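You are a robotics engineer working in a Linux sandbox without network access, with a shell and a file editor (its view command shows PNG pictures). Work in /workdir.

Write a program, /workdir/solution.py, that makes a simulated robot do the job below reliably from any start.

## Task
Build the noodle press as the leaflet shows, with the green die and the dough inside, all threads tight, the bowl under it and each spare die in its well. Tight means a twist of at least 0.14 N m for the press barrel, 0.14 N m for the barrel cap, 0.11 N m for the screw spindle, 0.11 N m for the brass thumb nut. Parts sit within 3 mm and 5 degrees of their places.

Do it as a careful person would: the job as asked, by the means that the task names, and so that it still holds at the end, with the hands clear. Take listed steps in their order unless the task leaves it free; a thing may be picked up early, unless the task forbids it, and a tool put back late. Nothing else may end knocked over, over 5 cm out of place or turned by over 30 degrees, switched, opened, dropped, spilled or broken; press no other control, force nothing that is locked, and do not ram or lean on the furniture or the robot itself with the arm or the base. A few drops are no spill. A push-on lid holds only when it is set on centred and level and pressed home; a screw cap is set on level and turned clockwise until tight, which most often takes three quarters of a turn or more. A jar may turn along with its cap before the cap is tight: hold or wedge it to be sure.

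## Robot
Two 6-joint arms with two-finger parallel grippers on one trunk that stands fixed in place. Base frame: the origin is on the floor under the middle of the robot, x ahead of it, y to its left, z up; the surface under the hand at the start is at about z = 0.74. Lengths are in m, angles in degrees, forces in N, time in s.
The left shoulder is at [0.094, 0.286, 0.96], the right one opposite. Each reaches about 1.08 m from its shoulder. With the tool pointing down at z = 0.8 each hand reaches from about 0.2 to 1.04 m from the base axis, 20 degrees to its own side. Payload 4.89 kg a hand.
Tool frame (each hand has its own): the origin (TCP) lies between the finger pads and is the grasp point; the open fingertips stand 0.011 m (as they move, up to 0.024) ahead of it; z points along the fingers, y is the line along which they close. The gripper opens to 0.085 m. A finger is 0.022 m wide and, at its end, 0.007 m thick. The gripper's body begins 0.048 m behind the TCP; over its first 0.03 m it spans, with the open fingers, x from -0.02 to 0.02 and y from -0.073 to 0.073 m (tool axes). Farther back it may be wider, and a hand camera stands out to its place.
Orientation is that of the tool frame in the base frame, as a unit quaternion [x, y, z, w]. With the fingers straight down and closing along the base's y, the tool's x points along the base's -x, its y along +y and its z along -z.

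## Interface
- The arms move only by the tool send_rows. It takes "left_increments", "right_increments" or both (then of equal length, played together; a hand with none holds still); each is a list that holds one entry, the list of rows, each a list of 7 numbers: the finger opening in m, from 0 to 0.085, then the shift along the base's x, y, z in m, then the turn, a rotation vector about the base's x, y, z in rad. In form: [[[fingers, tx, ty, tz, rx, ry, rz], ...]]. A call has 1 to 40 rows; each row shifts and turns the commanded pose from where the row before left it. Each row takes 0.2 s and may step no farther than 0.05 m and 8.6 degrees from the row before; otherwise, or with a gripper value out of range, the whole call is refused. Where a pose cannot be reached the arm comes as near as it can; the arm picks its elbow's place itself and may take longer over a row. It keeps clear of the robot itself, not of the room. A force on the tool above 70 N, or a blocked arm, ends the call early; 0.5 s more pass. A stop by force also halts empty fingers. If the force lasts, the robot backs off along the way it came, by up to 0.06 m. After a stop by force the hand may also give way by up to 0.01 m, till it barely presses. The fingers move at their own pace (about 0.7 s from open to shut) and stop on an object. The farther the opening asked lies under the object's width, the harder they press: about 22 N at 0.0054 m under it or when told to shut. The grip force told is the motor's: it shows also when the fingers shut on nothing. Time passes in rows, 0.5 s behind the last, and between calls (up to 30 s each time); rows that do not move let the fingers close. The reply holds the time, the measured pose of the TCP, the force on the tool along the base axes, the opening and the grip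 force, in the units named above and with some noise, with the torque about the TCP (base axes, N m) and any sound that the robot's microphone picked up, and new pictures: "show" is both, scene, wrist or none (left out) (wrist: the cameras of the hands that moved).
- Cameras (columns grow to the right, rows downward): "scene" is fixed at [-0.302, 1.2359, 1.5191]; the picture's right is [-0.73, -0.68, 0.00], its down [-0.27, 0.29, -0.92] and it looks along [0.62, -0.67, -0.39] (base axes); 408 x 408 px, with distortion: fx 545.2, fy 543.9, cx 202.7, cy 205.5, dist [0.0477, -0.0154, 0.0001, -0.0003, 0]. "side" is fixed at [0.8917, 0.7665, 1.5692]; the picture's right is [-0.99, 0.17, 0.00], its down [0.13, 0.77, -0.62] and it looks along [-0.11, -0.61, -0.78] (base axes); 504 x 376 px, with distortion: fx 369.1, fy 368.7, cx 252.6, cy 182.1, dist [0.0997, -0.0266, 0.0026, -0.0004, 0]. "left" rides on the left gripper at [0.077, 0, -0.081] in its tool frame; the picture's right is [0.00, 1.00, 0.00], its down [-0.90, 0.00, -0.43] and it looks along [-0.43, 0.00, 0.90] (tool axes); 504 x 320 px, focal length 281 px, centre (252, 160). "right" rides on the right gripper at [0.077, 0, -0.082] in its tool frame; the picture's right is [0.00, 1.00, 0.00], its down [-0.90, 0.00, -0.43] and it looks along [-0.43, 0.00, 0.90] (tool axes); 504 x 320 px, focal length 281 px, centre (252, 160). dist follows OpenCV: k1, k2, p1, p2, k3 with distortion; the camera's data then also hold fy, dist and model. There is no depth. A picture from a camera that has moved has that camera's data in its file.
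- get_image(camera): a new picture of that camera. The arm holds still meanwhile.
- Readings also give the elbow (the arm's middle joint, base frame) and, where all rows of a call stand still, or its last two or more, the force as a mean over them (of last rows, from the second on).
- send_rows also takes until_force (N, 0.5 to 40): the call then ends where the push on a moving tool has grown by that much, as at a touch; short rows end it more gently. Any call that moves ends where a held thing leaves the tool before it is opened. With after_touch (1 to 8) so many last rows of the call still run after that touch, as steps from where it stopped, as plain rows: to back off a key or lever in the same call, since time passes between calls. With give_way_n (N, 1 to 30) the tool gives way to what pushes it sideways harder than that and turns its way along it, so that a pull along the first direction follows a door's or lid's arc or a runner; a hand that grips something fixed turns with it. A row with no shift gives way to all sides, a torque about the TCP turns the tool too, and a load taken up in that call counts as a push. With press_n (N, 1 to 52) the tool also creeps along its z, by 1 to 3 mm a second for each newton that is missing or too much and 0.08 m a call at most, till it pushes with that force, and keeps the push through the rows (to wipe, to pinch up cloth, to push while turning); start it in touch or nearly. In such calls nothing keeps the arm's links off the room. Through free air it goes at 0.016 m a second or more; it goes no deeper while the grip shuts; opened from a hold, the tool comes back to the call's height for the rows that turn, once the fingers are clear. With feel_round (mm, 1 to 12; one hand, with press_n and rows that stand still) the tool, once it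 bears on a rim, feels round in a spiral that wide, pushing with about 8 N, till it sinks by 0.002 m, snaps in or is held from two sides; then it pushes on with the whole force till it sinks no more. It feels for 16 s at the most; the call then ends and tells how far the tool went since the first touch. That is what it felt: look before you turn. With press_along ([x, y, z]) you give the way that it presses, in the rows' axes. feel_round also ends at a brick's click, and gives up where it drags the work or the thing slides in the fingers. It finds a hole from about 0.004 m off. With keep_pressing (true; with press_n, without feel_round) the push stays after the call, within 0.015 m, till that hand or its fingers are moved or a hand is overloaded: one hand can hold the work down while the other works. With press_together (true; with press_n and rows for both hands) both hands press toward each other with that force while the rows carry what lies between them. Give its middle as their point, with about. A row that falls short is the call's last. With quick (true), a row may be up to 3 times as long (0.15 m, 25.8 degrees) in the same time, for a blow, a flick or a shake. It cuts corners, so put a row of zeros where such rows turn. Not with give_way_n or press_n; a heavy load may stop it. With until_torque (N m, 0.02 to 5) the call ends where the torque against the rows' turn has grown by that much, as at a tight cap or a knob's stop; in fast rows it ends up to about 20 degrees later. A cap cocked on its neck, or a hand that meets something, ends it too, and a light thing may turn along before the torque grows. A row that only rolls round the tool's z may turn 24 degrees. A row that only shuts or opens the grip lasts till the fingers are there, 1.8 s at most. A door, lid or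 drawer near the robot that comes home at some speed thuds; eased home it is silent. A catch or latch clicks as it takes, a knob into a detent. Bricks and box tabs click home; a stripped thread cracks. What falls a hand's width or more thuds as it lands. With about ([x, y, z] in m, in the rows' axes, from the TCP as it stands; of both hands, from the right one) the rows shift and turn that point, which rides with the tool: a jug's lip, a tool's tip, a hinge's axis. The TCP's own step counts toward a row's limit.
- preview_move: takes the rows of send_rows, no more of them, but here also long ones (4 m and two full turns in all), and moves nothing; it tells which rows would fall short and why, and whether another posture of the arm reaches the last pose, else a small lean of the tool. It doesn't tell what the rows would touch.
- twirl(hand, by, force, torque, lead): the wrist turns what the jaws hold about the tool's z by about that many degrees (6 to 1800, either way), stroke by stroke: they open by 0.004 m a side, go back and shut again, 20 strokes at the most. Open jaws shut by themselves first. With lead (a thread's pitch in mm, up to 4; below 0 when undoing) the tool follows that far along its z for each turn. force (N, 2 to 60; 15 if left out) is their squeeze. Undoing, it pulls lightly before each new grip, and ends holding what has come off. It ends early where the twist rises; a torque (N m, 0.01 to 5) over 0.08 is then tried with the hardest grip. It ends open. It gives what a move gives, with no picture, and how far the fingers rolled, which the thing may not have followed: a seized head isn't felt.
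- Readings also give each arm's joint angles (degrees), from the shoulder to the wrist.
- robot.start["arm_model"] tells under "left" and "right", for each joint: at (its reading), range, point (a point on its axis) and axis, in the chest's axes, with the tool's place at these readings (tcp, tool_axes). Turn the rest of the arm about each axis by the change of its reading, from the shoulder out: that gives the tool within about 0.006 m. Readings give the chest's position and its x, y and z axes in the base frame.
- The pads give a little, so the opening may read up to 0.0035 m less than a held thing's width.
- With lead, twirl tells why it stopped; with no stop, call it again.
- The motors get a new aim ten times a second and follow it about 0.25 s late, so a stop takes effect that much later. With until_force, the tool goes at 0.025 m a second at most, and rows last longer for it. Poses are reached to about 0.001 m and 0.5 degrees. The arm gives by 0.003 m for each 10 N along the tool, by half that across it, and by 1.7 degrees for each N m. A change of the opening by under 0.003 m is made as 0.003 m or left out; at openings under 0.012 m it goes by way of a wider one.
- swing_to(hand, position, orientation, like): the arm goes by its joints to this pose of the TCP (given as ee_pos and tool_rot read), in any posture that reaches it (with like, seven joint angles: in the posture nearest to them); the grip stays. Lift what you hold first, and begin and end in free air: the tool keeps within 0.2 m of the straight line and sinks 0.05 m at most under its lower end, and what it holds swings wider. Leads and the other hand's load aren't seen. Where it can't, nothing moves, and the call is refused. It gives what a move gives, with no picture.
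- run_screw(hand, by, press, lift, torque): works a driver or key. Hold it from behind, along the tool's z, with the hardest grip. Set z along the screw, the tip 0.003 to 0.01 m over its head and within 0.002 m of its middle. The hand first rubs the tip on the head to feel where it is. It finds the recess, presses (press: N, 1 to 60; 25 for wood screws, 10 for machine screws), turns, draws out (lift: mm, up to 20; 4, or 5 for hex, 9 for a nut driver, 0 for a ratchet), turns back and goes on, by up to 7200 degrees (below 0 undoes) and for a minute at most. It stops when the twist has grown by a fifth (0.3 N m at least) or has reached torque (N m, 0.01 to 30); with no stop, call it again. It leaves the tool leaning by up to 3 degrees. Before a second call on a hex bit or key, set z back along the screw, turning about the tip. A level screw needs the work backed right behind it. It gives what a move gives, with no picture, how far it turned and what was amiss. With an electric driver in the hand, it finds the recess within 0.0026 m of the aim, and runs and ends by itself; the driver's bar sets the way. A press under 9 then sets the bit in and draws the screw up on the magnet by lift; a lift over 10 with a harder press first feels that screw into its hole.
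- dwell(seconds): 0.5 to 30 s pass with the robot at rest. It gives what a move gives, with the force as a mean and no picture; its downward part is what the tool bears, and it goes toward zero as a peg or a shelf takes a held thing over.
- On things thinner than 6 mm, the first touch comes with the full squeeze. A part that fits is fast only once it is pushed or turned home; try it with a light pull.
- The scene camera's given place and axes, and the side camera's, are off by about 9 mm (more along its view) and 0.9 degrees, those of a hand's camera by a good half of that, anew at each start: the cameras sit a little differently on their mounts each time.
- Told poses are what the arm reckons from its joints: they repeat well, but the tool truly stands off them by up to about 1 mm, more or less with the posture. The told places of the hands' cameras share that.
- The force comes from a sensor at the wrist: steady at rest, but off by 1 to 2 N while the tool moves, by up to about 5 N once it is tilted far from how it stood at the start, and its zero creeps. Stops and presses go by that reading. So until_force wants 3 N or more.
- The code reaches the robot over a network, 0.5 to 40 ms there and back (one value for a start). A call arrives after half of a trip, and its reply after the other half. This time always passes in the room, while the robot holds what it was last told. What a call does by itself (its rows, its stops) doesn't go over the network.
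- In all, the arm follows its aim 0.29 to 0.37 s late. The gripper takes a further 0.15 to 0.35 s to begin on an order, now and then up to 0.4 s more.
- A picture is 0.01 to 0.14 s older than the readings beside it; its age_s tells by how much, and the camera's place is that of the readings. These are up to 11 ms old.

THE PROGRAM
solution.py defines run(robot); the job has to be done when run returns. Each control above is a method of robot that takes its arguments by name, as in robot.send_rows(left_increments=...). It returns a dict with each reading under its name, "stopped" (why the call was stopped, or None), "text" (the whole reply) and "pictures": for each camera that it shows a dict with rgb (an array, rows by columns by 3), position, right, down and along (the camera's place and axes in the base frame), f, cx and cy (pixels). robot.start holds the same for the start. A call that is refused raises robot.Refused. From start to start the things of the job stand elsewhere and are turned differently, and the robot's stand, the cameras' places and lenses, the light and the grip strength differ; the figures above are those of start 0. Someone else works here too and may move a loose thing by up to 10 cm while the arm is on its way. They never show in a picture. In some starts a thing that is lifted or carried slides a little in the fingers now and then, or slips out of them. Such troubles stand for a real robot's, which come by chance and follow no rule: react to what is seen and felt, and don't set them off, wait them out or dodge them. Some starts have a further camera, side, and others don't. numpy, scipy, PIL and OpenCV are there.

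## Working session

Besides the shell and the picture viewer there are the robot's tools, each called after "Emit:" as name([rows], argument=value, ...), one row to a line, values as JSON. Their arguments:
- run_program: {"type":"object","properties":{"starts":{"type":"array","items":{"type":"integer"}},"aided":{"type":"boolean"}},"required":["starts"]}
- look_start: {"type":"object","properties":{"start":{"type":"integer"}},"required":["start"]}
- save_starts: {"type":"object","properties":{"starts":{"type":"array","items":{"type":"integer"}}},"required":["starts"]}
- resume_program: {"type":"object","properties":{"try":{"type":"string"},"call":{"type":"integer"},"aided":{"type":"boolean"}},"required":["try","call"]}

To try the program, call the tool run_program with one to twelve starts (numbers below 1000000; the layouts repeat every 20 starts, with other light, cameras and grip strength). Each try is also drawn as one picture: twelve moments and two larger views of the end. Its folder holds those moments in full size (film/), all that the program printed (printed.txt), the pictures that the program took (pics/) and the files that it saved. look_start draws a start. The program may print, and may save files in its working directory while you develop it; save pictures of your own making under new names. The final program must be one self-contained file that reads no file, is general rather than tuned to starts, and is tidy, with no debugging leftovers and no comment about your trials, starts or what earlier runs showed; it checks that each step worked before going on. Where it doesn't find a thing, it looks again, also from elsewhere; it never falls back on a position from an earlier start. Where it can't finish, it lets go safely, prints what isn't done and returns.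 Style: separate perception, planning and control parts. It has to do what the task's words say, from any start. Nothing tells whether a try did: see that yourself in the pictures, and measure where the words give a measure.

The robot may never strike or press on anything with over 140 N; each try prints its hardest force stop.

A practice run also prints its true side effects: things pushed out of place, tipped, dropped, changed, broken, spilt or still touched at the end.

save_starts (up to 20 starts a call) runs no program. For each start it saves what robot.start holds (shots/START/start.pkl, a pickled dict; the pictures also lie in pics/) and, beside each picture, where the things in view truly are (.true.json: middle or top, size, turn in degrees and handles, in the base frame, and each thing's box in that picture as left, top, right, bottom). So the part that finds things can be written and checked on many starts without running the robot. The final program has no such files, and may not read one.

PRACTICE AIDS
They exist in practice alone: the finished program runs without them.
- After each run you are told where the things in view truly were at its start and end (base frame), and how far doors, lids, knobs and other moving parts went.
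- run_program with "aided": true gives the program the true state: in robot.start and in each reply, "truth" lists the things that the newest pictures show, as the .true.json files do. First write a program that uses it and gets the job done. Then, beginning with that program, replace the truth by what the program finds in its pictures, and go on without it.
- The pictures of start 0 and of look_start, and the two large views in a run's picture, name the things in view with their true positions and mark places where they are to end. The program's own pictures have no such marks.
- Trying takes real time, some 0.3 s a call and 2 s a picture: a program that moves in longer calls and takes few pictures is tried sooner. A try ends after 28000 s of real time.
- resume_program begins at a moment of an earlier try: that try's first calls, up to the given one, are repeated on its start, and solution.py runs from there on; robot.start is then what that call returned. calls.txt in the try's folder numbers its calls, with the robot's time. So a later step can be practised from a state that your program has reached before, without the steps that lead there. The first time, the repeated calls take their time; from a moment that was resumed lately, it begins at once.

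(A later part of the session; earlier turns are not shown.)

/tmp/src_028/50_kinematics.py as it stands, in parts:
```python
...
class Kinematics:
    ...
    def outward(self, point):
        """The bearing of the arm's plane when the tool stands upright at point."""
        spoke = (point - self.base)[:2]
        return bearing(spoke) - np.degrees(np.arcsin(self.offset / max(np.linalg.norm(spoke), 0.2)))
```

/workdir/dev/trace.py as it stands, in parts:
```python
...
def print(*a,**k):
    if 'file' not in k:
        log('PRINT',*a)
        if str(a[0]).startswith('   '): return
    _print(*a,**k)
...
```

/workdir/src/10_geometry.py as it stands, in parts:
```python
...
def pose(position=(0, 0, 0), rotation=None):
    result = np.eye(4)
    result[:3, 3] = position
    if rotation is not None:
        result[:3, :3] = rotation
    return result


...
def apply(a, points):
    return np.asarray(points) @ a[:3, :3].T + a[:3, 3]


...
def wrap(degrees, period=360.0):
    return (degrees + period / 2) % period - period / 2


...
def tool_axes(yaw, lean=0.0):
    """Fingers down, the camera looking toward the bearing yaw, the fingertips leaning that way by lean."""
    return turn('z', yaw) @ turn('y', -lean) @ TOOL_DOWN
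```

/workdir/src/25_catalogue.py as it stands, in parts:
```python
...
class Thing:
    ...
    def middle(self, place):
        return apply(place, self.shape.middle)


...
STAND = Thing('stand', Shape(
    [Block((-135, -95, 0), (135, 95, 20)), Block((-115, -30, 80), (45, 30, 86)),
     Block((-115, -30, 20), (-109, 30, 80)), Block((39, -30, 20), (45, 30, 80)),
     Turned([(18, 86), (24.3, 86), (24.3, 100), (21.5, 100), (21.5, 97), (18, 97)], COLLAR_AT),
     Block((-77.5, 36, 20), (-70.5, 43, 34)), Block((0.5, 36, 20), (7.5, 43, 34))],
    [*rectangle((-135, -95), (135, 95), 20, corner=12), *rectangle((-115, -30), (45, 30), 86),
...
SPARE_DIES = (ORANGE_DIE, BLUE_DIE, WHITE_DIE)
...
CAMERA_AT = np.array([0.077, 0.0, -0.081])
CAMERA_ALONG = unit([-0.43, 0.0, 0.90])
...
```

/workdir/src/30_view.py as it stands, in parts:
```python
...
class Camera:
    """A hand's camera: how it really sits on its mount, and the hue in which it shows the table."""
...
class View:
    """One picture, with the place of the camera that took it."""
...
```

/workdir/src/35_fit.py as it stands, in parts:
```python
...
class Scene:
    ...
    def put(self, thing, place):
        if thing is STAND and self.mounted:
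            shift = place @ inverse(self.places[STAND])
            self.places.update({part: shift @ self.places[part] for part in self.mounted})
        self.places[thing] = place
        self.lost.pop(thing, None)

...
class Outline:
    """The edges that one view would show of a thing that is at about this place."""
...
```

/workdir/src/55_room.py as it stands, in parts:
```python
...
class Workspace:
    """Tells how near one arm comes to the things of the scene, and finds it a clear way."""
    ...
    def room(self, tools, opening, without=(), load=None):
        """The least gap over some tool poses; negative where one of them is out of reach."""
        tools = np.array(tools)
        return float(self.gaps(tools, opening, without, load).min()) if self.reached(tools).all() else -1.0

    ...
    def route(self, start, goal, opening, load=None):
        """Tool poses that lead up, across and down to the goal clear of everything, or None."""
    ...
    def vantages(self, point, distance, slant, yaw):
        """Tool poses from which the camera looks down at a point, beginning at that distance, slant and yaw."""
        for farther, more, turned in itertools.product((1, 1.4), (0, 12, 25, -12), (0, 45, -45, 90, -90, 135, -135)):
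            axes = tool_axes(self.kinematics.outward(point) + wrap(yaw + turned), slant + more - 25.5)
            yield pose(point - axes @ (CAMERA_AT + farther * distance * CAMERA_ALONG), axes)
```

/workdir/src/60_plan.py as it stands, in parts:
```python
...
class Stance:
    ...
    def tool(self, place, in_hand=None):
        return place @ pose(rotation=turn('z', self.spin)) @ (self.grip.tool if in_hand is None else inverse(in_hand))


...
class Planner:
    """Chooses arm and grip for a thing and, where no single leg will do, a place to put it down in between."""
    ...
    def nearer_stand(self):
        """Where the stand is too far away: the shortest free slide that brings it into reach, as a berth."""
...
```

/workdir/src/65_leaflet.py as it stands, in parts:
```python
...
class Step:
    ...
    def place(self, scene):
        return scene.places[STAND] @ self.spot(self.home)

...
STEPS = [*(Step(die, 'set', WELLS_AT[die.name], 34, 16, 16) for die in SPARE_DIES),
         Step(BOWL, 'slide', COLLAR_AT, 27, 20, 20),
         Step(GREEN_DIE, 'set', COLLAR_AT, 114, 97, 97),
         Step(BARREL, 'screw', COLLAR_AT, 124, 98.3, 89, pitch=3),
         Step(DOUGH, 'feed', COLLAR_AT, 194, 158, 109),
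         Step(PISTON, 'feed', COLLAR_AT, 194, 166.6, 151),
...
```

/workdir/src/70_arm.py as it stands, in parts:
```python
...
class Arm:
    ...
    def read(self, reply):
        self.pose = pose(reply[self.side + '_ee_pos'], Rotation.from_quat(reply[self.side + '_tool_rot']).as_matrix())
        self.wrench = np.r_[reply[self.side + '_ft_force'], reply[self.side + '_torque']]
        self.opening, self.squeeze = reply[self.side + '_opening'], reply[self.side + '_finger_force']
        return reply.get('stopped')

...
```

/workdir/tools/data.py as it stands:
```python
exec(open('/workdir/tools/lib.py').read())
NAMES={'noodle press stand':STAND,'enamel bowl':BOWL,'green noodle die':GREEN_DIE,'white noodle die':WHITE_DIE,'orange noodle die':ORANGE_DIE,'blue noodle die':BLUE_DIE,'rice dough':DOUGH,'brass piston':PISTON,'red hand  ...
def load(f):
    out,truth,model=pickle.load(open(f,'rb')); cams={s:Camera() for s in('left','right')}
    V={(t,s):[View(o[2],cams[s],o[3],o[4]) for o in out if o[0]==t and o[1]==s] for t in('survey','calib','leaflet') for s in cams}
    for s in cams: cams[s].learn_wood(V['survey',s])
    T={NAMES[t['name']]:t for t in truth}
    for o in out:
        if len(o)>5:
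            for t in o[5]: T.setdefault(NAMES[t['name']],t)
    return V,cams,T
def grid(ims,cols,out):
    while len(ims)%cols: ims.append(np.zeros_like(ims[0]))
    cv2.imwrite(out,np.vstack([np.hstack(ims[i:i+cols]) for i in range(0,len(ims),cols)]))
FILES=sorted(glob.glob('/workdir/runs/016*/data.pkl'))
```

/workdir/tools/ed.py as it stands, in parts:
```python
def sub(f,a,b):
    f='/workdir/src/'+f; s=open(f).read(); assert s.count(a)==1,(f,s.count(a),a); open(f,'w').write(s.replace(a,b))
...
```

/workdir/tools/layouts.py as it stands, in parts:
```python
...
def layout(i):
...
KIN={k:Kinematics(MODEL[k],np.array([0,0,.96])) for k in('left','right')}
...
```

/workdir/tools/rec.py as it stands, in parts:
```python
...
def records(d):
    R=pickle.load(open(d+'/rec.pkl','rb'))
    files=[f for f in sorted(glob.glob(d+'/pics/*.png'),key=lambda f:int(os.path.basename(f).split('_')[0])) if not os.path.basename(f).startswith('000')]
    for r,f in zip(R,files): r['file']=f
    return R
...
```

```bash
cd /workdir && cat dev/trace.py dev/restore.py tools/rec.py tools/ends.py tools/brief.py; cat /tmp/b.py; ls runs | tail -30; df -h /workdir | tail -1
```

```text
# ---- dev tracing (aided runs): logs to log.txt, pickles views ----
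import pickle, time, traceback, functools
LOG=open('log.txt','w'); TRUTH={}; REC=[]; T0=time.time(); CALLS=[0]
NAMES={'noodle press stand':STAND,'enamel bowl':BOWL,'green noodle die':GREEN_DIE,'white noodle die':WHITE_DIE,'orange noodle die':ORANGE_DIE,'blue noodle die':BLUE_DIE,'rice dough':DOUGH,'brass piston':PISTON,'red hand wheel':WHEEL,'press barrel':BARREL,'barrel cap':CAP,'screw spindle':SPINDLE,'brass thumb nut':NUT,'green saucer':SAUCER,'spindle holder':HOLDER,'leaflet':LEAFLET}
np.set_printoptions(precision=1,suppress=True,linewidth=200)
def log(*a): print(f'[{CALLS[0]}]',*a,file=LOG,flush=True)
_print=print
def print(*a,**k):
    if 'file' not in k:
        log('PRINT',*a)
        if str(a[0]).startswith('   '): return
    _print(*a,**k)
def terr(thing,place):
    t=TRUTH.get(thing)
    if t is None or thing is LEAFLET: return ''
    e=(apply(place,[0,0,thing.height/2])-t['centre'])*1e3
    return f"err{e} tilt {angle_between(place[:3,2],UP):.0f}/{t['tilt']}"
class Spy:
    def __init__(s,r): s.r=r; s.start=r.start; s.Refused=r.Refused
    def __getattr__(s,n):
        def f(**k):
            CALLS[0]+=1; r=getattr(s.r,n)(**k)
            if n=='get_image':
                TRUTH.clear(); TRUTH.update({NAMES[t['name']]:t for t in r.get('truth',[])}); log('pic',k['camera'])
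            else:
                side='left' if 'left_increments' in k or k.get('hand')=='left' else 'right'
                o={a:b for a,b in k.items() if 'incre' not in a}
                extra=[l[:160] for l in r['text'].split('\n') if l and not l.startswith(('left','right','chest','clock','truth','stopped'))]
                log(n,side,o,len(k.get(side+'_increments',[[]])[0]),np.array(r[side+'_ee_pos'])*1e3-[0,0,740],'F',np.array(r[side+'_ft_force']),*(['T',r[side+'_torque'][2]] if 'press_n' in k else []),'open',round(r[side+'_opening']*1e3,1),r[side+'_finger_force'],(r['stopped'] or '')[:150],*extra)
            return r
        return f
_locate=locate; DEPTH=[0]
def locate(views,thing,guess,scene,leeway):
    s=_locate(views,thing,guess,scene,leeway)
    if not DEPTH[0]: log(f'   locate {thing.name} sup {s.support:.2f} seen {s.seen:.2f} moved {(thing.middle(s.place)-thing.middle(guess))*1e3} {np.degrees(np.linalg.norm(rotation_between(guess,s.place))):.1f}°',terr(thing,s.place))
    return s
def quiet(f,show):
    def g(*a,**k):
        DEPTH[0]+=1
        try: r=f(*a,**k)
        finally: DEPTH[0]-=1
        log('  ',f.__name__,show(a,r)); return r
    return g
search=quiet(search,lambda a,r:f'{a[1].name} score {r[1]:.2f} '+(f'{r[0][:3,3]*1e3} {terr(a[1],r[0])}' if r[0] is not None else ''))
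calibrate=quiet(calibrate,lambda a,r:f'{np.array(r[1])*100} {a[0].mount[:3,3]*1e3}')
find_leaflet=quiet(find_leaflet,lambda a,r:f'{r[1]:.2f}')
_slide=Imprint.slide
def slide(self,view):
    r=_slide(self,view); log('   imprint',r,f'L0 {self.pattern@self.sample(view,0):.2f}'); return r
Imprint.slide=slide
def traced(cls,name):
    f=getattr(cls,name)
    def g(self,*a,**k):
        log('>>',name,*[getattr(x,'name',None) or getattr(getattr(x,'thing',None),'name','') for x in a],f't={time.time()-T0:.0f}')
        return f(self,*a,**k)
    setattr(cls,name,g)
for n in('take','hover_over','put_down','let_go','recover','make_room'): traced(Carrier,n)
traced(Job,'do'); traced(Lookout,'find'); traced(Lookout,'sees_home')
_follow=Arm.follow
def follow(self,poses,within=2*MM):
    c=CALLS[0]; _follow(self,poses,within); e=(self.pose-poses[-1])[:3,3]*1e3
    log('   miss',e,f'{np.degrees(np.linalg.norm(rotation_between(self.pose,poses[-1]))):.1f}° n{CALLS[0]-c}')
Arm.follow=follow
_picture=Arm.picture
def picture(arm):
    v=_picture(arm); sc=arm.space.scene
    REC.append(dict(call=CALLS[0],side=arm.side,told=v.told,f=v.focal,c=v.centre,tool=v.tool,opening=v.opening,mount=arm.camera.mount,wood=arm.camera.wood,places={t.name:p for t,p in sc.places.items()},mounted=[t.name for t in sc.mounted],load=arm.load and (arm.load.thing.name,arm.load.in_hand),truth={t.name:d for t,d in TRUTH.items()},top=sc.top if len(REC)==30 else None,calibrated=arm.camera.calibrated))
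    return v
Arm.picture=picture
_run=run
def run(robot):
    try: _run(Spy(robot))
    except Exception: log(traceback.format_exc()); _print(traceback.format_exc()[-700:])
    pickle.dump(REC,open('rec.pkl','wb')); _print('calls',CALLS[0],'s',round(time.time()-T0))

# dev: rebuild a Job from a record of an earlier try (for resume_program)
def restored(robot,folder,call):
    st=dict(pickle.load(open('/workdir/shots/10/start.pkl','rb'))); st.update(robot.start); st['arm_model']=pickle.load(open('/workdir/shots/10/start.pkl','rb'))['arm_model']; robot.start=st
    R=[r for r in pickle.load(open(f'/workdir/runs/{folder}/rec.pkl','rb'))]; T={t.name:t for t in NAMES.values()}
    job=Job(robot); past=[r for r in R if r['call']<=call]; r=past[-1]; nxt=next((q for q in R if q['call']>call),r)
    for arm in job.arms.both:
        q=[q for q in R if q['side']==arm.side][-1]; arm.camera.mount,arm.camera.wood,arm.camera.calibrated=q['mount'],q['wood'],True
        if arm.side==r['side']: job.arms.out=arm
    job.scene.places={T[n]:p for n,p in nxt['places'].items()}; job.scene.mounted=[T[n] for n in nxt['mounted']]
    job.scene.top=next((q['top'] for q in R if q['top'] is not None),np.ones(MAP_SIZE[::-1],np.uint8)); CALLS[0]=call
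    return job
def run(robot):
    try: experiment(Spy(robot))
    except Exception: log(traceback.format_exc()); _print(traceback.format_exc()[-700:])
    pickle.dump(REC,open('rec.pkl','wb')); _print('calls',CALLS[0],'s',round(time.time()-T0))
exec(open('/workdir/tools/data.py').read())
import os
THINGS={t.name:t for t in NAMES.values()}
def records(d):
    R=pickle.load(open(d+'/rec.pkl','rb'))
    files=[f for f in sorted(glob.glob(d+'/pics/*.png'),key=lambda f:int(os.path.basename(f).split('_')[0])) if not os.path.basename(f).startswith('000')]
    for r,f in zip(R,files): r['file']=f
    return R
def view_of(r):
    cam=Camera(); cam.mount=r['mount']; cam.wood=r['wood']; cam.calibrated=True
    rgb=cv2.imread(r['file'])[...,::-1]; t=r['told']
    return View(dict(rgb=rgb,right=t[:3,0],down=t[:3,1],along=t[:3,2],position=t[:3,3],f=r['f'],cx=r['c'][0]+.5,cy=r['c'][1]+.5),cam,r['tool'],r['opening'])
def scene_of(r):
    s=Scene(.74); s.places={THINGS[n]:p for n,p in r['places'].items()}; s.mounted=[THINGS[n] for n in r['mounted']]; return s
def draw(r,items=(),box=None,scale=2,view=None,label=''):
    v=view or view_of(r); im=cv2.resize(cv2.imread(r['file']),None,fx=scale,fy=scale,interpolation=cv2.INTER_CUBIC); s=scene_of(r)
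    for thing,place,col in items:
        o=Outline(v,thing,place,s)
        for p in v.project(apply(place,o.points)): cv2.circle(im,tuple(np.round((p+.5)*scale-.5).astype(int).tolist()),1,col,-1)
    if box: im=im[box[1]*scale:box[3]*scale,box[0]*scale:box[2]*scale].copy()
    cv2.putText(im,f"{r['call']} {label}",(4,14),0,.5,(0,0,255),1)
    return im
def at(R,call): return next(r for r in R if r['call']==call)
# usage: ends.py run-number : prints, per try, the program's messages
import sys,glob,re
for d in sorted(glob.glob(f'/workdir/runs/{sys.argv[1]}_*')):
    L=[l for l in open(d+'/log.txt') if 'PRINT' in l or 'INJECT' in l or 'Traceback' in l]
    print(d[-8:],' | '.join(re.sub(r'PRINT |Trouble: |the ','',l.strip())[:60] for l in L))
import sys,re
# usage: brief.py log [from_call] [to_call]
f=sys.argv[1]; a=int(sys.argv[2]) if len(sys.argv)>2 else 0; b=int(sys.argv[3]) if len(sys.argv)>3 else 9999
cur=''
for l in open(f):
    m=re.match(r'\[(\d+)\]',l)
    n=int(m.group(1)) if m else a
    if '>> do ' in l: cur=l.split('>> do ')[1].split(' t=')[0]
    if not a<=n<=b: continue
    l=l.rstrip().replace('send_rows ','').replace('the force on the tool changed by as much as was asked','TOUCH').replace('until_force','uf').replace('(right hand)','').replace('(left hand)','')
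    l=re.sub(r'; the commanded pose.*','',l); l=re.sub(r'\s+',' ',l)
    if 'locate' in l and cur not in l and 'stand' not in l and 'holder' not in l: continue
    if ' pic ' in l or ' miss ' in l: continue
    print(l[:190])
exec(open('/workdir/tools/layouts.py').read()); exec(open('/workdir/tools/rec.py').read())
R=records('/workdir/runs/030_start150'); r=at(R,403); sc=scene_of(r); start=r['tool']
p=BOWL.middle(STEPS[3].place(sc)); s=Workspace('left',KIN['left'],sc)
for yaw in (0,120,-120):
    t=time.time(); g=next((g for g in s.vantages(p,.19,20,yaw) if s.room([g],.0384)>.022 and s.route(start,g,.0384) is not None),None)
    print(yaw,g is not None and g[:3,3],time.time()-t)
P=Planner(sc,[s,Workspace('right',KIN['right'],sc)]); sp,tools=P.bowl_push(P.spaces); t=time.time()
print(sp.side,sp.route(start,raised(tools[0],.03),PUSH_OPENING) is not None,time.time()-t)
023_start137
023_start138
023_start139
024_start135
025_start135
026_start135
027_start135
028_start140
028_start141
028_start142
028_start143
028_start144
028_start145
028_start146
028_start147
028_start148
028_start149
029_start141
030_start150
030_start151
030_start152
030_start153
030_start154
030_start155
030_start156
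030_start157
030_start158
030_start159
030_start160
030_start161
/dev/vda        252G  3.2G   78G   4% /
```

```bash
cd /workdir && cat src/10_geometry.py src/50_kinematics.py tools/layouts.py tools/ed.py; python3 tools/brief.py runs/030_start150/log.txt 395 470 | head -80
```

```text
# ----------------------------------------------------------------------------
# Geometry: poses are 4 x 4 matrices, lengths are metres
# ----------------------------------------------------------------------------
MM = 0.001
UP = np.array([0.0, 0.0, 1.0])
TOOL_DOWN = np.diag([-1.0, 1.0, -1.0])


def unit(v):
    v = np.asarray(v, float)
    return v / np.maximum(np.linalg.norm(v, axis=-1, keepdims=True), 1e-12)


def turn(axis, degrees):
    """The rotation about an axis, given as 'x', 'y', 'z' or as a vector."""
    if isinstance(axis, str):
        axis = np.eye(3)['xyz'.index(axis)]
    return Rotation.from_rotvec(unit(axis) * np.radians(degrees)).as_matrix()


def pose(position=(0, 0, 0), rotation=None):
    result = np.eye(4)
    result[:3, 3] = position
    if rotation is not None:
        result[:3, :3] = rotation
    return result


def twist(step):
    """The pose for a shift and a rotation vector."""
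    return pose(step[:3], Rotation.from_rotvec(step[3:]).as_matrix())


def inverse(a):
    return pose(-a[:3, :3].T @ a[:3, 3], a[:3, :3].T)


def apply(a, points):
    return np.asarray(points) @ a[:3, :3].T + a[:3, 3]


def shifted(a, shift):
    return pose(a[:3, 3] + shift, a[:3, :3])


def raised(a, height):
    return shifted(a, height * UP)


def backed(tool, distance):
    return shifted(tool, -distance * tool[:3, 2])


def rotation_between(a, b):
    """The rotation vector, in base axes, that turns pose a into pose b."""
    return Rotation.from_matrix(b[:3, :3] @ a[:3, :3].T).as_rotvec()


def angle_between(u, v):
    return np.degrees(np.arccos(np.clip(unit(u) @ unit(v), -1, 1)))


def is_tilted(a):
    """Whether a pose's z is well off the vertical, either way up."""
    return 10 < angle_between(a[:3, 2], UP) < 170


def bearing(v):
    return np.degrees(np.arctan2(v[1], v[0]))


def heading(degrees):
    return turn('z', degrees)[:, 0]


def wrap(degrees, period=360.0):
    return (degrees + period / 2) % period - period / 2


def level_distance(a, b):
    return float(np.linalg.norm(a[:2, 3] - b[:2, 3]))


def separation(a, b):
    """How far apart two poses are, with a degree counted as a millimetre."""
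    return max(np.linalg.norm(a[:3, 3] - b[:3, 3]), np.degrees(np.linalg.norm(rotation_between(a, b))) * MM)


def lattice(*ranges):
    return np.stack(np.meshgrid(*ranges, indexing='ij'), axis=-1).reshape(-1, len(ranges))


def steps(reach, step):
    """Evenly spaced values from -reach to reach, with zero among them."""
    count = int(np.ceil(reach / step - 1e-6))
    return np.linspace(-reach, reach, 2 * count + 1)


def turned_about(a, point, rotation):
    return pose(point + rotation @ (a[:3, 3] - point), rotation @ a[:3, :3])


def tool_axes(yaw, lean=0.0):
    """Fingers down, the camera looking toward the bearing yaw, the fingertips leaning that way by lean."""
    return turn('z', yaw) @ turn('y', -lean) @ TOOL_DOWN


# ----------------------------------------------------------------------------
# Planning: what an arm can reach
# ----------------------------------------------------------------------------
class Kinematics:
    """Closed-form inverse kinematics of one arm, elbow up, from the model that the robot gives."""
    STRAIGHTEST_ELBOW = 5.0
    ROLL_LIMIT = 168.0

    def __init__(self, model, chest):
        points = np.array(model['point']) + chest
        self.base = np.array([*points[0, :2], points[1, 2]])
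        across = unit(model['axis'][1])
        in_plane = points - np.outer(points @ across, across)
        self.upper_arm = np.linalg.norm(in_plane[3] - in_plane[1])
        self.forearm = np.linalg.norm(in_plane[4] - in_plane[3])
        self.wrist = abs((points[6] - points[4]) @ unit(model['axis'][5]))
        self.hand = abs((np.array(model['tcp']) + chest - points[5]) @ unit(model['axis'][6]))
        self.offset = (points[6] - self.base) @ across
        self.ranges = np.array(model['range'])

    def solve(self, tools):
        """For tool poses (n, 4, 4): whether each is reached, the last joint's roll, and the arm's skeleton."""
        fingers = tools[:, :3, 2]
        wrist = tools[:, :3, 3] - self.hand * fingers
        spoke = (wrist - self.base)[:, :2]
        span = np.maximum(np.linalg.norm(spoke, axis=1), abs(self.offset) + 0.01)
        azimuth = np.arctan2(spoke[:, 1], spoke[:, 0]) - np.arcsin(self.offset / span)
        outward = np.c_[np.cos(azimuth), np.sin(azimuth), np.zeros(len(tools))]
        across = np.cross(UP, outward)
        link = unit(np.cross(fingers, across))
        knuckle = wrist - self.wrist * link
        reach, rise = np.sum((knuckle - self.base) * outward, axis=1), knuckle[:, 2] - self.base[2]
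        a, b = self.upper_arm, self.forearm
        bend = np.arccos(np.clip((reach ** 2 + rise ** 2 - a * a - b * b) / (2 * a * b), -1, 1))
        shoulder = np.arctan2(reach, rise) - np.arctan2(b * np.sin(bend), a + b * np.cos(bend))
        pitch = np.degrees(shoulder + bend - np.arctan2(np.sum(link * outward, axis=1), link[:, 2])) + 90
        roll = np.degrees(np.arctan2(np.sum(tools[:, :3, 1] * -link, axis=1), np.sum(tools[:, :3, 0] * -link, axis=1)))
        reached = ((np.degrees(bend) > self.STRAIGHTEST_ELBOW) & (np.degrees(bend) < self.ranges[3, 1] - 6)
                   & (pitch > self.ranges[4, 0] + 8) & (pitch < self.ranges[4, 1] - 8) & (reach > 0.08)
                   & (np.abs(roll) < self.ROLL_LIMIT) & (np.abs(np.sum(fingers * across, axis=1)) < 0.9))
        elbow = self.base + a * (np.sin(shoulder)[:, None] * outward + np.cos(shoulder)[:, None] * UP)
        side = np.sign(self.offset) * across
        skeleton = [elbow, knuckle - self.offset * across - 0.015 * side, knuckle + 0.015 * side,
                    wrist + 0.015 * link, wrist + 0.13 * fingers]
        return reached, roll, np.stack(skeleton, axis=1)

    def reaches(self, *tools):
        return bool(self.solve(np.array(tools))[0].all())

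    def roll(self, tool):
        return float(self.solve(tool[None])[1][0])

    def outward(self, point):
        """The bearing of the arm's plane when the tool stands upright at point."""
        spoke = (point - self.base)[:2]
        return bearing(spoke) - np.degrees(np.arcsin(self.offset / max(np.linalg.norm(spoke), 0.2)))


exec(open('/workdir/tools/data.py').read())
def layout(i):
    T={}
    for f in glob.glob(f'/workdir/shots/{i}/pics/*.true.json'):
        d=json.load(open(f)); d=d if isinstance(d,list) else d.get('things',d)
        for t in d: T.setdefault(NAMES[t['name']],t)
    scene=Scene(.74)
    for th,t in T.items():
        c=np.array(t['centre'])
        if th is LEAFLET: P=pose([*c[:2],.74],turn('z',t['yaw']))@pose([0,-.0965,0])
        elif th in(BARREL,SPINDLE):
            R=turn('z',t['yaw'])@turn('y',t['tilt']); P=pose(c-R[:,2]*th.height/2,R)
        else: P=pose([*c[:2],.74],turn('z',t['yaw']))
        scene.places[th]=P
    return scene,T
MODEL=pickle.load(open('/workdir/shots/10/start.pkl','rb'))['arm_model']
KIN={k:Kinematics(MODEL[k],np.array([0,0,.96])) for k in('left','right')}
if __name__=='__main__' and len(sys.argv)>1 and sys.argv[1]=='show':
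    for i in range(20):
        sc,T=layout(i); c=sc.on_stand(COLLAR_AT,0)[:3,3]; f=sc.on_stand((-35,-108),0)[:3,3]
        print(i,len(T),'stand',sc.places[STAND][:2,3],round(T[STAND]['yaw']),'collar',[round(float(np.linalg.norm((c-k.base)[:2])),3) for k in KIN.values()],'front',[round(float(np.linalg.norm((f-k.base)[:2])),3) for k in KIN.values()],'missing',[t.name for t in NAMES.values() if t not in T])
    print({k:v for k,v in T[BARREL].items()})
def sub(f,a,b):
    f='/workdir/src/'+f; s=open(f).read(); assert s.count(a)==1,(f,s.count(a),a); open(f,'w').write(s.replace(a,b))
def between(f,a,b,new):
    f='/workdir/src/'+f; s=open(f).read(); i=s.index(a); j=s.index(b,i+1) if b else len(s); open(f,'w').write(s[:i]+new+s[j:])
[395] twirl left {'hand': 'left', 'by': 420, 'force': 20, 'lead': 1.3, 'torque': 0.26} 0 [698.1 43.1 290.8] F [-0.1 -0.3 0.1] open 38.4 0.1 the twist at the wrist rose to the torque asked fo
[396] left {} 7 [698. 43.1 350.5] F [ 0.3 0.3 -0.1] open 38.4 0.0
[396] >> sees_home thumb nut t=1681
[397] locate stand sup 0.66 seen 0.29 moved [0.1 0.4 0. ] 0.0° err[-1.1 -1. 0.3] tilt 0/0
[397] locate thumb nut sup 0.71 seen 1.00 moved [0.1 0. 0.5] 0.0° err[-1.6 -1.3 0.8] tilt 0/0
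[397] >> do orange die t=1682
[397] >> sees_home orange die t=1682
[398] locate stand sup 0.68 seen 0.32 moved [ 0.1 -0.1 0. ] 0.0° err[-1. -1. 0.3] tilt 0/0
[398] locate orange die sup 0.00 seen 0.00 moved [0. 0. 0.] 0.0° err[-1.1 -0.9 0.3] tilt 0/0
[399] left {} 19 [680.3 -90. 112.7] F [-0.2 0.3 0.2] open 38.4 0.1
[400] locate stand sup 0.64 seen 0.19 moved [-0.2 0.1 0. ] 0.1° err[-1.2 -0.9 0.3] tilt 0/0
[400] locate orange die sup 0.82 seen 0.85 moved [-1. 0. 0.] 0.0° err[-2.2 -0.7 0.3] tilt 0/0
[400] >> do blue die t=1688
[400] >> sees_home blue die t=1688
[401] locate stand sup 0.65 seen 0.21 moved [-0.1 0.1 0. ] 0.0° err[-1.3 -0.8 0.3] tilt 0/0
[401] locate blue die sup 0.77 seen 0.45 moved [-0.4 -0.6 0. ] 0.0° err[-2.4 -0.4 0.3] tilt 0/0
[401] >> do white die t=1689
[401] >> sees_home white die t=1689
[402] locate stand sup 0.66 seen 0.19 moved [-0. 0. 0.] 0.1° err[-1.3 -0.8 0.3] tilt 0/0
[402] locate white die sup 0.74 seen 0.87 moved [-0. -0.5 0. ] 0.0° err[-1.8 -0.9 0.4] tilt 0/0
[402] >> do bowl t=1690
[402] >> sees_home bowl t=1690
[403] locate stand sup 0.67 seen 0.22 moved [ 0.1 -0. 0. ] 0.0° err[-1.2 -0.8 0.4] tilt 0/0
[403] locate bowl sup 0.80 seen 0.24 moved [-0.2 -0.6 -0. ] 0.0° err[-2. -0.9 0.3] tilt 0/0
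[403] PRINT Trouble: the left arm has no clear way
[403] >> recover t=1697
[403] >> do bowl t=1697
[403] >> sees_home bowl t=1697
[404] locate stand sup 0.65 seen 0.22 moved [-0. 0. 0.] 0.0° err[-1.2 -0.8 0.4] tilt 0/0
[404] locate bowl sup 0.79 seen 0.24 moved [-0.2 -0.6 -0. ] 0.0° err[-2. -0.9 0.4] tilt 0/0
[404] PRINT Trouble: the left arm has no clear way
[404] >> recover t=1708
[404] >> do bowl t=1708
[404] >> sees_home bowl t=1708
[405] locate stand sup 0.66 seen 0.22 moved [-0. -0. 0.] 0.0° err[-1.2 -0.8 0.4] tilt 0/0
[405] locate bowl sup 0.80 seen 0.24 moved [-0.1 -0.6 -0. ] 0.0° err[-1.9 -0.9 0.4] tilt 0/0
[405] PRINT Trouble: the left arm has no clear way
[405] >> recover t=1719
[405] >> do bowl t=1719
[405] >> sees_home bowl t=1719
[406] locate stand sup 0.66 seen 0.22 moved [-0. 0. 0.] 0.0° err[-1.2 -0.8 0.4] tilt 0/0
[406] locate bowl sup 0.78 seen 0.24 moved [-0.1 -0.6 -0. ] 0.0° err[-2. -0.9 0.4] tilt 0/0
[406] PRINT Trouble: the left arm has no clear way
[406] >> recover t=1729
[406] >> do bowl t=1729
[406] >> sees_home bowl t=1729
[407] locate stand sup 0.67 seen 0.22 moved [ 0. -0. 0.] 0.0° err[-1.2 -0.8 0.4] tilt 0/0
[407] locate bowl sup 0.78 seen 0.24 moved [-0.1 -0.6 -0. ] 0.0° err[-2. -0.9 0.4] tilt 0/0
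[407] PRINT Trouble: the left arm has no clear way
[407] >> recover t=1741
[407] >> do bowl t=1741
[407] >> sees_home bowl t=1741
[408] locate stand sup 0.67 seen 0.22 moved [-0. 0. 0.] 0.0° err[-1.3 -0.8 0.4] tilt 0/0
[408] locate bowl sup 0.80 seen 0.24 moved [-0.1 -0.7 -0. ] 0.0° err[-2. -0.9 0.4] tilt 0/0
[408] PRINT Trouble: the left arm has no clear way
[408] >> recover t=1751
[408] >> do bowl t=1751
[408] >> sees_home bowl t=1751
[409] locate stand sup 0.65 seen 0.22 moved [ 0. -0. 0.] 0.0° err[-1.3 -0.8 0.4] tilt 0/0
[409] locate bowl sup 0.78 seen 0.24 moved [-0.1 -0.7 -0. ] 0.0° err[-2. -0.9 0.4] tilt 0/0
[409] PRINT Trouble: the left arm has no clear way
[409] >> recover t=1762
[409] >> do bowl t=1762
[409] >> sees_home bowl t=1762
[410] locate stand sup 0.66 seen 0.22 moved [-0. 0. 0.] 0.0° err[-1.3 -0.8 0.4] tilt 0/0
[410] locate bowl sup 0.79 seen 0.24 moved [-0.1 -0.6 -0. ] 0.0° err[-2. -0.9 0.4] tilt 0/0
[410] PRINT Trouble: the left arm has no clear way
[410] >> recover t=1774
[410] PRINT Giving up: the trouble persists
[411] left {} 30 [350.1 550. 300.4] F [-0.1 0.2 0. ] open 60.4 0.0
[411] PRINT Not done: bowl
```

```bash
cd /workdir && cat tools/plan.py && cat > tools/vantage.py <<'E'
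# offline: with the press built up to step k, is there a vantage for each check, and how much of the part does it show?
exec(open('/workdir/tools/layouts.py').read())
def fake_view(tool,opening):
    cam=Camera(); cam.calibrated=True
    eye=apply(tool,CAMERA_AT); R=tool[:3,:3]; along=R@CAMERA_ALONG; right=R[:,1]; down=np.cross(along,right)
    return View(dict(rgb=np.zeros((320,504,3),np.uint8),right=right,down=down,along=along,position=eye,f=281,cx=252,cy=160),cam,tool,opening)
for i in map(int,sys.argv[1:]):
    sc,T=layout(i); spaces=[Workspace(k,KIN[k],sc) for k in('left','right')]; P=Planner(sc,spaces)
    b=P.nearer_stand()
    if b: sc.put(STAND,b.way[-1])
    out=[]
    def check(st):
        res=[]
        for yaw in (0,120,-120):
            v=None
            for s in spaces:
                start=pose([0.35,0.55*s.sign,1.04],tool_axes(0))
                g=next((g for g in s.vantages(st.thing.middle(st.place(sc)),.19,20,yaw) if s.room([g],.04)>.022 and s.route(start,g,.04) is not None),None)
                if g is not None:
                    v=fake_view(g,.04); break
            res.append('--' if v is None else f'{Outline(v,st.thing,st.place(sc),sc).seen*100:.0f}/{Outline(v,STAND,sc.places[STAND],sc).seen*100:.0f}')
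        return st.thing.name[:4]+':'+','.join(res)
    for st in STEPS:
        sc.put(st.thing,st.place(sc))
        if st.thing not in SPARE_DIES: out.append(check(st))
        sc.mounted.append(st.thing)
    for st in STEPS[:4]:
        sc.mounted.remove(st.thing); out.append(check(st)); sc.mounted.append(st.thing)
    print(i,' '.join(out),flush=True)
E
(time python3 tools/vantage.py 0 1 2 3 4 5 6 7 8 9 > /tmp/v1.txt) 2>&1 | grep real & python3 tools/vantage.py 10 11 12 13 14 15 16 17 18 19 > /tmp/v2.txt; wait; cat /tmp/v1.txt /tmp/v2.txt
```

```text
exec(open('/workdir/tools/layouts.py').read())
def chain(P,scene,thing,berths):
    out=[]
    for _ in range(6):
        leg=P.next_leg(thing,berths); who=thing
        if leg is None:
            c=P.clearing(thing,berths)
            leg=c and c[1] and P.next_leg(*c)
            if not leg: out.append('NOWAY'); return out
            who=c[0]; out.append(f'CLEAR {who.name}')
        t=leg.pick.tool(scene.places[who]); out.append(f'{leg.pick.space.side[0]}{angle_between(t[:3,2],-UP):.0f}')
        scene.places[who]=leg.berth.poses(scene)[-1]
        if leg.berth in berths: return out
    return out+['LONG']
if __name__=='__main__':
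  for i in map(int,sys.argv[1:]):
    scene,T=layout(i); scene.top=np.zeros(MAP_SIZE[::-1],np.uint8); paint(scene.top,(np.array([[.3,-.6],[.3,.6],[1.1,.6],[1.1,-.6]])-MAP_CORNER)/MAP_CELL)
    P=Planner(scene,[Workspace(s,KIN[s],scene) for s in KIN]); res=[]; t0=time.time()
    for step in STEPS:
        if step.thing not in scene.places: res.append('?'); continue
        b=P.nearer_stand()
        if b: res.append(f'DRAG{(b.way[-1]-scene.places[STAND])[:2,3]*1e3}'); scene.put(STAND,b.way[-1])
        r=chain(P,scene,step.thing,step.berths)
        if step.thing is BOWL:
            r.append(f"y{(inverse(step.place(scene))@scene.places[BOWL])[1,3]*1e3:.0f}"); p=P.bowl_push(P.spaces); r.append('push' if p else 'NOPUSH')
        res.append(step.thing.name[:3]+':'+','.join(r)); scene.places[step.thing]=step.place(scene); scene.mounted.append(step.thing)
    print(i,' '.join(res),f'{time.time()-t0:.0f}s',flush=True)
real	2m23.934s
0 bowl:55/78,49/65,50/62 gree:100/72,100/44,100/59 barr:99/57,99/56,99/52 doug:48/67,47/66,48/63 pist:60/64,61/50,60/59 cap:100/44,100/31,100/42 spin:98/47,98/38,98/48 whee:92/38,92/31,91/32 thum:100/40,100/33,100/33 oran:84/19,85/21,85/18 blue:83/32,83/22,86/25 whit:85/16,85/17,85/13 bowl:--,--,--
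1 bowl:53/73,47/63,51/65 gree:100/69,100/40,100/59 barr:99/54,99/55,99/51 doug:48/64,46/65,48/62 pist:60/63,60/48,61/59 cap:100/44,100/29,100/41 spin:98/47,98/36,98/46 whee:92/37,92/30,91/31 thum:100/38,100/32,100/32 oran:85/18,85/21,85/20 blue:85/14,85/13,85/12 whit:84/13,84/17,84/15 bowl:--,--,--
2 bowl:54/75,47/65,50/64 gree:100/70,100/41,100/59 barr:99/55,99/56,99/51 doug:48/65,48/66,46/62 pist:60/64,60/49,60/59 cap:100/41,100/30,100/41 spin:98/37,98/37,98/46 whee:92/30,93/30,91/32 thum:100/34,100/33,100/32 oran:85/19,85/21,85/17 blue:83/29,83/28,84/17 whit:85/14,85/17,85/14 bowl:--,--,--
3 bowl:50/65,46/63,49/62 gree:100/63,100/37,100/59 barr:99/50,99/55,99/50 doug:48/62,48/65,46/61 pist:60/60,61/47,60/58 cap:100/42,100/29,100/40 spin:98/46,98/36,98/46 whee:91/34,93/30,91/31 thum:100/36,100/32,100/33 oran:84/17,84/21,84/19 blue:85/14,83/30,86/26 whit:85/12,85/17,85/14 bowl:--,--,--
4 bowl:50/68,55/82,50/63 gree:100/63,100/73,100/60 barr:100/44,100/38,100/59 doug:30/57,30/53,32/69 pist:60/60,60/63,60/61 cap:100/44,100/44,100/44 spin:92/32,98/47,98/45 whee:91/29,91/32,90/36 thum:100/29,100/33,100/39 oran:85/20,85/21,84/20 blue:85/18,85/18,85/14 whit:85/18,85/13,85/14 bowl:--,--,--
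5 bowl:55/76,48/65,50/64 gree:100/72,100/43,100/59 barr:99/57,99/56,99/51 doug:48/67,48/66,48/62 pist:60/64,60/49,60/59 cap:100/44,100/31,100/41 spin:98/47,98/38,98/48 whee:92/38,92/31,91/32 thum:100/40,100/32,100/33 oran:85/19,85/21,85/17 blue:84/13,85/14,85/12 whit:85/15,85/17,85/14 bowl:--,--,--
6 bowl:51/70,47/62,51/64 gree:100/66,100/39,100/56 barr:99/52,99/55,99/50 doug:48/63,48/65,46/61 pist:60/61,60/48,60/59 cap:100/42,100/29,100/40 spin:98/47,98/36,98/46 whee:92/36,92/30,91/30 thum:100/37,100/32,100/32 oran:85/18,85/21,85/20 blue:84/21,84/20,85/17 whit:85/12,85/17,85/15 bowl:--,--,--
7 bowl:50/65,54/75,47/65 gree:100/59,100/72,100/42 barr:99/51,99/57,99/56 doug:48/62,46/67,48/66 pist:60/59,60/64,60/49 cap:100/41,100/44,100/30 spin:98/47,98/47,98/37 whee:91/32,91/38,93/31 thum:100/33,100/39,100/33 oran:85/21,85/21,85/19 blue:85/14,85/12,85/14 whit:84/13,84/19,84/14 bowl:--,--,--
8 bowl:53/73,47/63,50/65 gree:100/69,100/40,100/59 barr:99/54,99/55,99/51 doug:48/64,46/65,48/62 pist:60/63,60/48,61/59 cap:100/44,100/29,100/41 spin:98/47,98/36,98/46 whee:91/36,92/30,90/31 thum:100/32,100/32,100/32 oran:84/19,85/21,85/17 blue:83/30,83/27,85/17 whit:85/13,85/17,85/15 bowl:--,--,--
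9 bowl:51/68,46/63,50/62 gree:100/47,100/36,100/59 barr:100/57,100/58,100/45 doug:32/67,30/68,30/57 pist:61/50,60/47,60/57 cap:100/31,100/29,100/44 spin:92/48,91/44,91/44 whee:92/43,91/41,91/30 thum:100/40,100/36,100/33 oran:83/31,83/33,83/31 blue:85/13,85/12,85/16 whit:85/17,85/17,85/14 bowl:--,--,--
10 bowl:55/76,48/64,50/64 gree:100/72,100/43,100/59 barr:99/57,99/56,99/51 doug:46/67,48/66,48/62 pist:60/64,60/49,61/59 cap:100/44,100/31,100/41 spin:98/47,98/38,98/47 whee:92/38,91/31,91/32 thum:100/39,100/32,100/33 oran:85/19,85/21,85/17 blue:84/13,84/14,84/12 whit:85/14,85/17,85/14 bowl:--,--,--
11 bowl:49/62,46/63,50/66 gree:100/59,100/37,100/63 barr:99/50,99/55,99/51 doug:48/61,48/65,48/62 pist:60/58,60/47,60/60 cap:100/40,100/29,100/41 spin:98/46,98/36,98/47 whee:91/31,93/29,91/34 thum:100/40,100/32,100/36 oran:84/20,84/20,84/19 blue:83/27,85/13,85/15 whit:85/13,85/16,85/13 bowl:--,--,--
12 bowl:49/64,46/63,49/65 gree:100/61,100/37,100/62 barr:99/48,99/54,99/49 doug:48/60,46/65,48/60 pist:60/59,60/47,60/59 cap:100/41,100/29,100/41 spin:98/46,98/36,98/46 whee:92/39,93/30,90/33 thum:100/40,100/32,100/34 oran:84/21,84/20,84/19 blue:83/28,85/12,85/15 whit:85/13,85/16,84/13 bowl:--,--,--
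13 bowl:50/68,46/63,49/62 gree:100/64,100/36,100/59 barr:99/51,99/55,99/50 doug:47/62,48/65,48/62 pist:60/60,60/47,60/58 cap:100/42,100/29,100/40 spin:98/46,98/36,98/46 whee:91/34,92/29,91/31 thum:100/36,100/32,100/33 oran:85/17,85/21,84/19 blue:84/19,84/20,85/17 whit:85/12,85/17,85/14 bowl:--,--,--
14 bowl:50/66,46/63,49/62 gree:100/67,100/37,100/59 barr:100/57,100/50,100/46 doug:30/67,30/62,30/58 pist:60/52,60/47,60/58 cap:100/34,100/29,100/40 spin:98/38,98/36,98/47 whee:91/43,91/34,91/34 thum:100/43,100/40,100/36 oran:83/32,83/32,83/31 blue:83/28,84/12,84/16 whit:85/12,85/17,85/14 bowl:--,--,--
15 bowl:52/80,46/57,51/74 gree:100/65,100/53,100/59 barr:100/57,100/49,100/38 doug:30/67,30/61,32/53 pist:60/59,61/57,60/59 cap:100/41,100/37,100/40 spin:98/46,98/43,98/47 whee:92/38,91/30,91/29 thum:100/38,100/35,100/30 oran:85/19,85/18,85/22 blue:85/15,85/15,85/15 whit:85/14,84/16,85/11 bowl:--,--,--
16 bowl:51/69,47/62,50/64 gree:100/65,100/38,100/57 barr:99/52,99/55,99/50 doug:48/63,47/65,48/61 pist:60/61,60/48,61/58 cap:100/42,100/29,100/40 spin:98/39,98/36,98/46 whee:92/31,92/30,91/30 thum:100/33,100/32,100/32 oran:83/31,84/20,83/31 blue:83/29,83/27,85/16 whit:85/12,85/17,85/15 bowl:--,--,--
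17 bowl:51/70,47/62,50/64 gree:100/65,100/38,100/57 barr:99/52,99/55,99/50 doug:48/63,47/65,48/61 pist:60/61,60/48,61/58 cap:100/42,100/29,100/40 spin:98/47,98/36,98/46 whee:92/31,92/30,91/30 thum:100/33,100/32,100/32 oran:83/31,84/20,83/31 blue:83/29,83/27,85/16 whit:85/12,85/17,85/15 bowl:--,--,--
18 bowl:49/78,46/60,49/76 gree:100/69,100/54,100/62 barr:100/54,100/59,100/38 doug:30/65,30/69,32/53 pist:60/61,60/56,60/59 cap:100/43,100/36,100/41 spin:98/45,98/46,98/47 whee:90/37,93/43,91/28 thum:100/37,100/34,100/30 oran:85/18,85/17,85/21 blue:85/13,85/14,85/16 whit:84/14,85/17,85/9 bowl:--,--,--
19 bowl:53/73,47/63,50/64 gree:100/69,100/40,100/59 barr:99/54,99/55,99/51 doug:48/64,46/65,48/62 pist:60/63,60/48,61/59 cap:100/44,100/29,100/41 spin:98/47,98/36,98/46 whee:92/37,92/30,91/31 thum:100/38,100/32,100/32 oran:85/18,85/21,85/17 blue:83/30,83/26,86/24 whit:85/13,85/17,85/15 bowl:--,--,--
```

```bash
cd /workdir && python3 - <<'E'
exec(open('/workdir/tools/ed.py').read())
sub('55_room.py',"""        for farther, more, turned in itertools.product((1, 1.4), (0, 12, 25, -12), (0, 45, -45, 90, -90, 135, -135)):
            axes = tool_axes(self.kinematics.outward(point) + wrap(yaw + turned), slant + more - 25.5)
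            yield pose(point - axes @ (CAMERA_AT + farther * distance * CAMERA_ALONG), axes)
""","""        for farther, more in itertools.product((1, 1.4, 1.9), (0, 12, 25, -12, 38)):
            for turned in (0, 45, -45, 90, -90, 135, -135):
                axes = tool_axes(self.kinematics.outward(point) + wrap(yaw + turned), slant + more - 25.5)
                yield pose(point - axes @ (CAMERA_AT + farther * distance * CAMERA_ALONG), axes)
""")
E
python3 build.py dev/trace.py; sed -i 's/        if st.thing not in SPARE_DIES: out.append(check(st))/        if st.thing not in SPARE_DIES and ALL: out.append(check(st))/; s/^for i in map/ALL=False\nfor i in map/; s/for st in STEPS\[:4\]/for st in STEPS[0 if ALL else 3:4]/' tools/vantage.py
python3 tools/vantage.py 0 1 2 3 4 5 6 7 8 9 > /tmp/v1.txt & python3 tools/vantage.py 10 11 12 13 14 15 16 17 18 19 > /tmp/v2.txt; wait; cat /tmp/v1.txt /tmp/v2.txt; cat tools/data.py | head -20
```

```text
0 bowl:71/39,43/33,49/26
1 bowl:70/38,45/32,57/33
2 bowl:71/39,46/34,53/24
3 bowl:67/35,52/36,64/34
4 bowl:45/34,55/36,71/39
5 bowl:71/39,44/34,51/32
6 bowl:68/35,50/35,61/33
7 bowl:52/33,47/31,40/32
8 bowl:70/38,47/35,51/24
9 bowl:67/35,51/35,47/29
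10 bowl:71/39,44/34,51/33
11 bowl:64/34,58/36,40/28
12 bowl:66/34,54/36,43/28
13 bowl:67/35,51/36,63/34
14 bowl:67/35,52/36,45/28
15 bowl:68/41,48/32,49/30
16 bowl:68/35,51/35,47/27
17 bowl:68/35,51/35,47/27
18 bowl:66/40,52/33,45/32
19 bowl:70/38,48/35,51/24
exec(open('/workdir/tools/lib.py').read())
NAMES={'noodle press stand':STAND,'enamel bowl':BOWL,'green noodle die':GREEN_DIE,'white noodle die':WHITE_DIE,'orange noodle die':ORANGE_DIE,'blue noodle die':BLUE_DIE,'rice dough':DOUGH,'brass piston':PISTON,'red hand wheel':WHEEL,'press barrel':BARREL,'barrel cap':CAP,'screw spindle':SPINDLE,'brass thumb nut':NUT,'green saucer':SAUCER,'spindle holder':HOLDER,'leaflet':LEAFLET}
def load(f):
    out,truth,model=pickle.load(open(f,'rb')); cams={s:Camera() for s in('left','right')}
    V={(t,s):[View(o[2],cams[s],o[3],o[4]) for o in out if o[0]==t and o[1]==s] for t in('survey','calib','leaflet') for s in cams}
    for s in cams: cams[s].learn_wood(V['survey',s])
    T={NAMES[t['name']]:t for t in truth}
    for o in out:
        if len(o)>5:
            for t in o[5]: T.setdefault(NAMES[t['name']],t)
    return V,cams,T
def grid(ims,cols,out):
    while len(ims)%cols: ims.append(np.zeros_like(ims[0]))
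    cv2.imwrite(out,np.vstack([np.hstack(ims[i:i+cols]) for i in range(0,len(ims),cols)]))
FILES=sorted(glob.glob('/workdir/runs/016*/data.pkl'))
```

```bash
cd /workdir && cat > /tmp/c.py <<'E'
exec(open('/workdir/tools/rec.py').read())
for d in sorted(glob.glob('/workdir/runs/030_*'))+sorted(glob.glob('/workdir/runs/028_*')):
    if not os.path.exists(d+'/rec.pkl'): continue
    R=records(d); out=[]
    for r in R[26:]:
        eye=r['told'][:3,3]
        if eye[2]>0.74+0.3 and r['told'][2,2]<-0.93 and 'stand' in r['truth'] and len(r['mounted'])>4 and eye[2]-0.74-0.3>0.0 and abs(np.linalg.norm(r['tool'][:2,3]-(r['places']['stand']@[-.035,0,0,1])[:2]))>0.03:
            out.append(f"{r['call']}:{len(r['mounted'])}")
    print(d[-12:],len(out),' '.join(out[:40]))
E
python3 /tmp/c.py
```

```text
030_start150 0 
030_start151 0 
030_start152 0 
030_start153 0 
030_start154 0 
030_start155 0 
030_start156 0 
030_start157 144 176:5 270:7 317:8 319:8 321:8 323:8 325:8 327:8 329:8 331:8 333:8 335:8 338:8 340:8 342:8 344:8 346:8 348:8 350:8 352:8 354:8 356:8 358:8 360:8 363:8 365:8 367:8 369:8 371:8 373:8 375:8 377:8 379:8 381:8 383:8 385:8 387:8 389:8 393:8 396:8
030_start158 44 308:9 310:9 312:9 314:9 316:9 318:9 320:9 322:9 324:9 326:9 329:9 331:9 333:9 335:9 337:9 339:9 341:9 343:9 345:9 347:9 349:9 351:9 354:9 356:9 358:9 360:9 362:9 364:9 366:9 368:9 370:9 372:9 374:9 376:9 378:9 380:9 382:9 384:9 387:9 389:9
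030_start159 105 271:8 273:8 275:8 277:8 279:8 281:8 283:8 285:8 287:8 289:8 292:8 294:8 296:8 298:8 300:8 302:8 304:8 306:8 308:8 310:8 312:8 314:8 317:8 319:8 321:8 323:8 325:8 327:8 329:8 331:8 333:8 335:8 337:8 339:8 341:8 343:8 347:8 350:8 352:8 354:8
030_start160 128 226:5 228:5 230:5 232:5 234:5 236:5 238:5 240:5 244:5 247:5 249:5 251:5 253:5 255:5 257:5 259:5 261:5 263:5 265:5 267:5 269:5 272:5 274:5 276:5 278:5 280:5 282:5 284:5 286:5 288:5 290:5 292:5 294:5 296:5 298:5 300:5 302:5 305:5 307:5 309:5
030_start161 145 378:11 382:11 386:11 388:11 390:11 392:11 394:11 396:11 399:11 401:11 403:11 407:11 409:11 411:11 413:11 415:11 417:11 419:11 421:11 424:11 426:11 428:11 430:11 432:11 434:11 436:11 440:11 444:11 446:11 448:11 450:11 452:11 454:11 457:11 459:11 461:11 463:11 465:11 467:11 469:11
028_start140 184 304:9 306:9 308:9 310:9 312:9 314:9 317:9 319:9 321:9 323:9 325:9 327:9 329:9 331:9 333:9 335:9 337:9 339:9 342:9 344:9 346:9 348:9 352:9 354:9 356:9 358:9 360:9 362:9 364:9 367:9 369:9 371:9 373:9 375:9 377:9 379:9 381:9 383:9 385:9 387:9
028_start141 2 312:9 314:9
028_start142 1 360:11
028_start143 0 
028_start144 190 256:8 302:9 304:9 306:9 308:9 310:9 312:9 314:9 318:9 320:9 323:9 325:9 327:9 329:9 331:9 333:9 335:9 337:9 339:9 341:9 343:9 345:9 348:9 350:9 352:9 354:9 356:9 358:9 360:9 362:9 364:9 366:9 368:9 370:9 372:9 376:9 378:9 381:9 383:9 385:9
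028_start145 0 
028_start146 0 
028_start147 0 
028_start148 0 
028_start149 2 316:10 327:10
```

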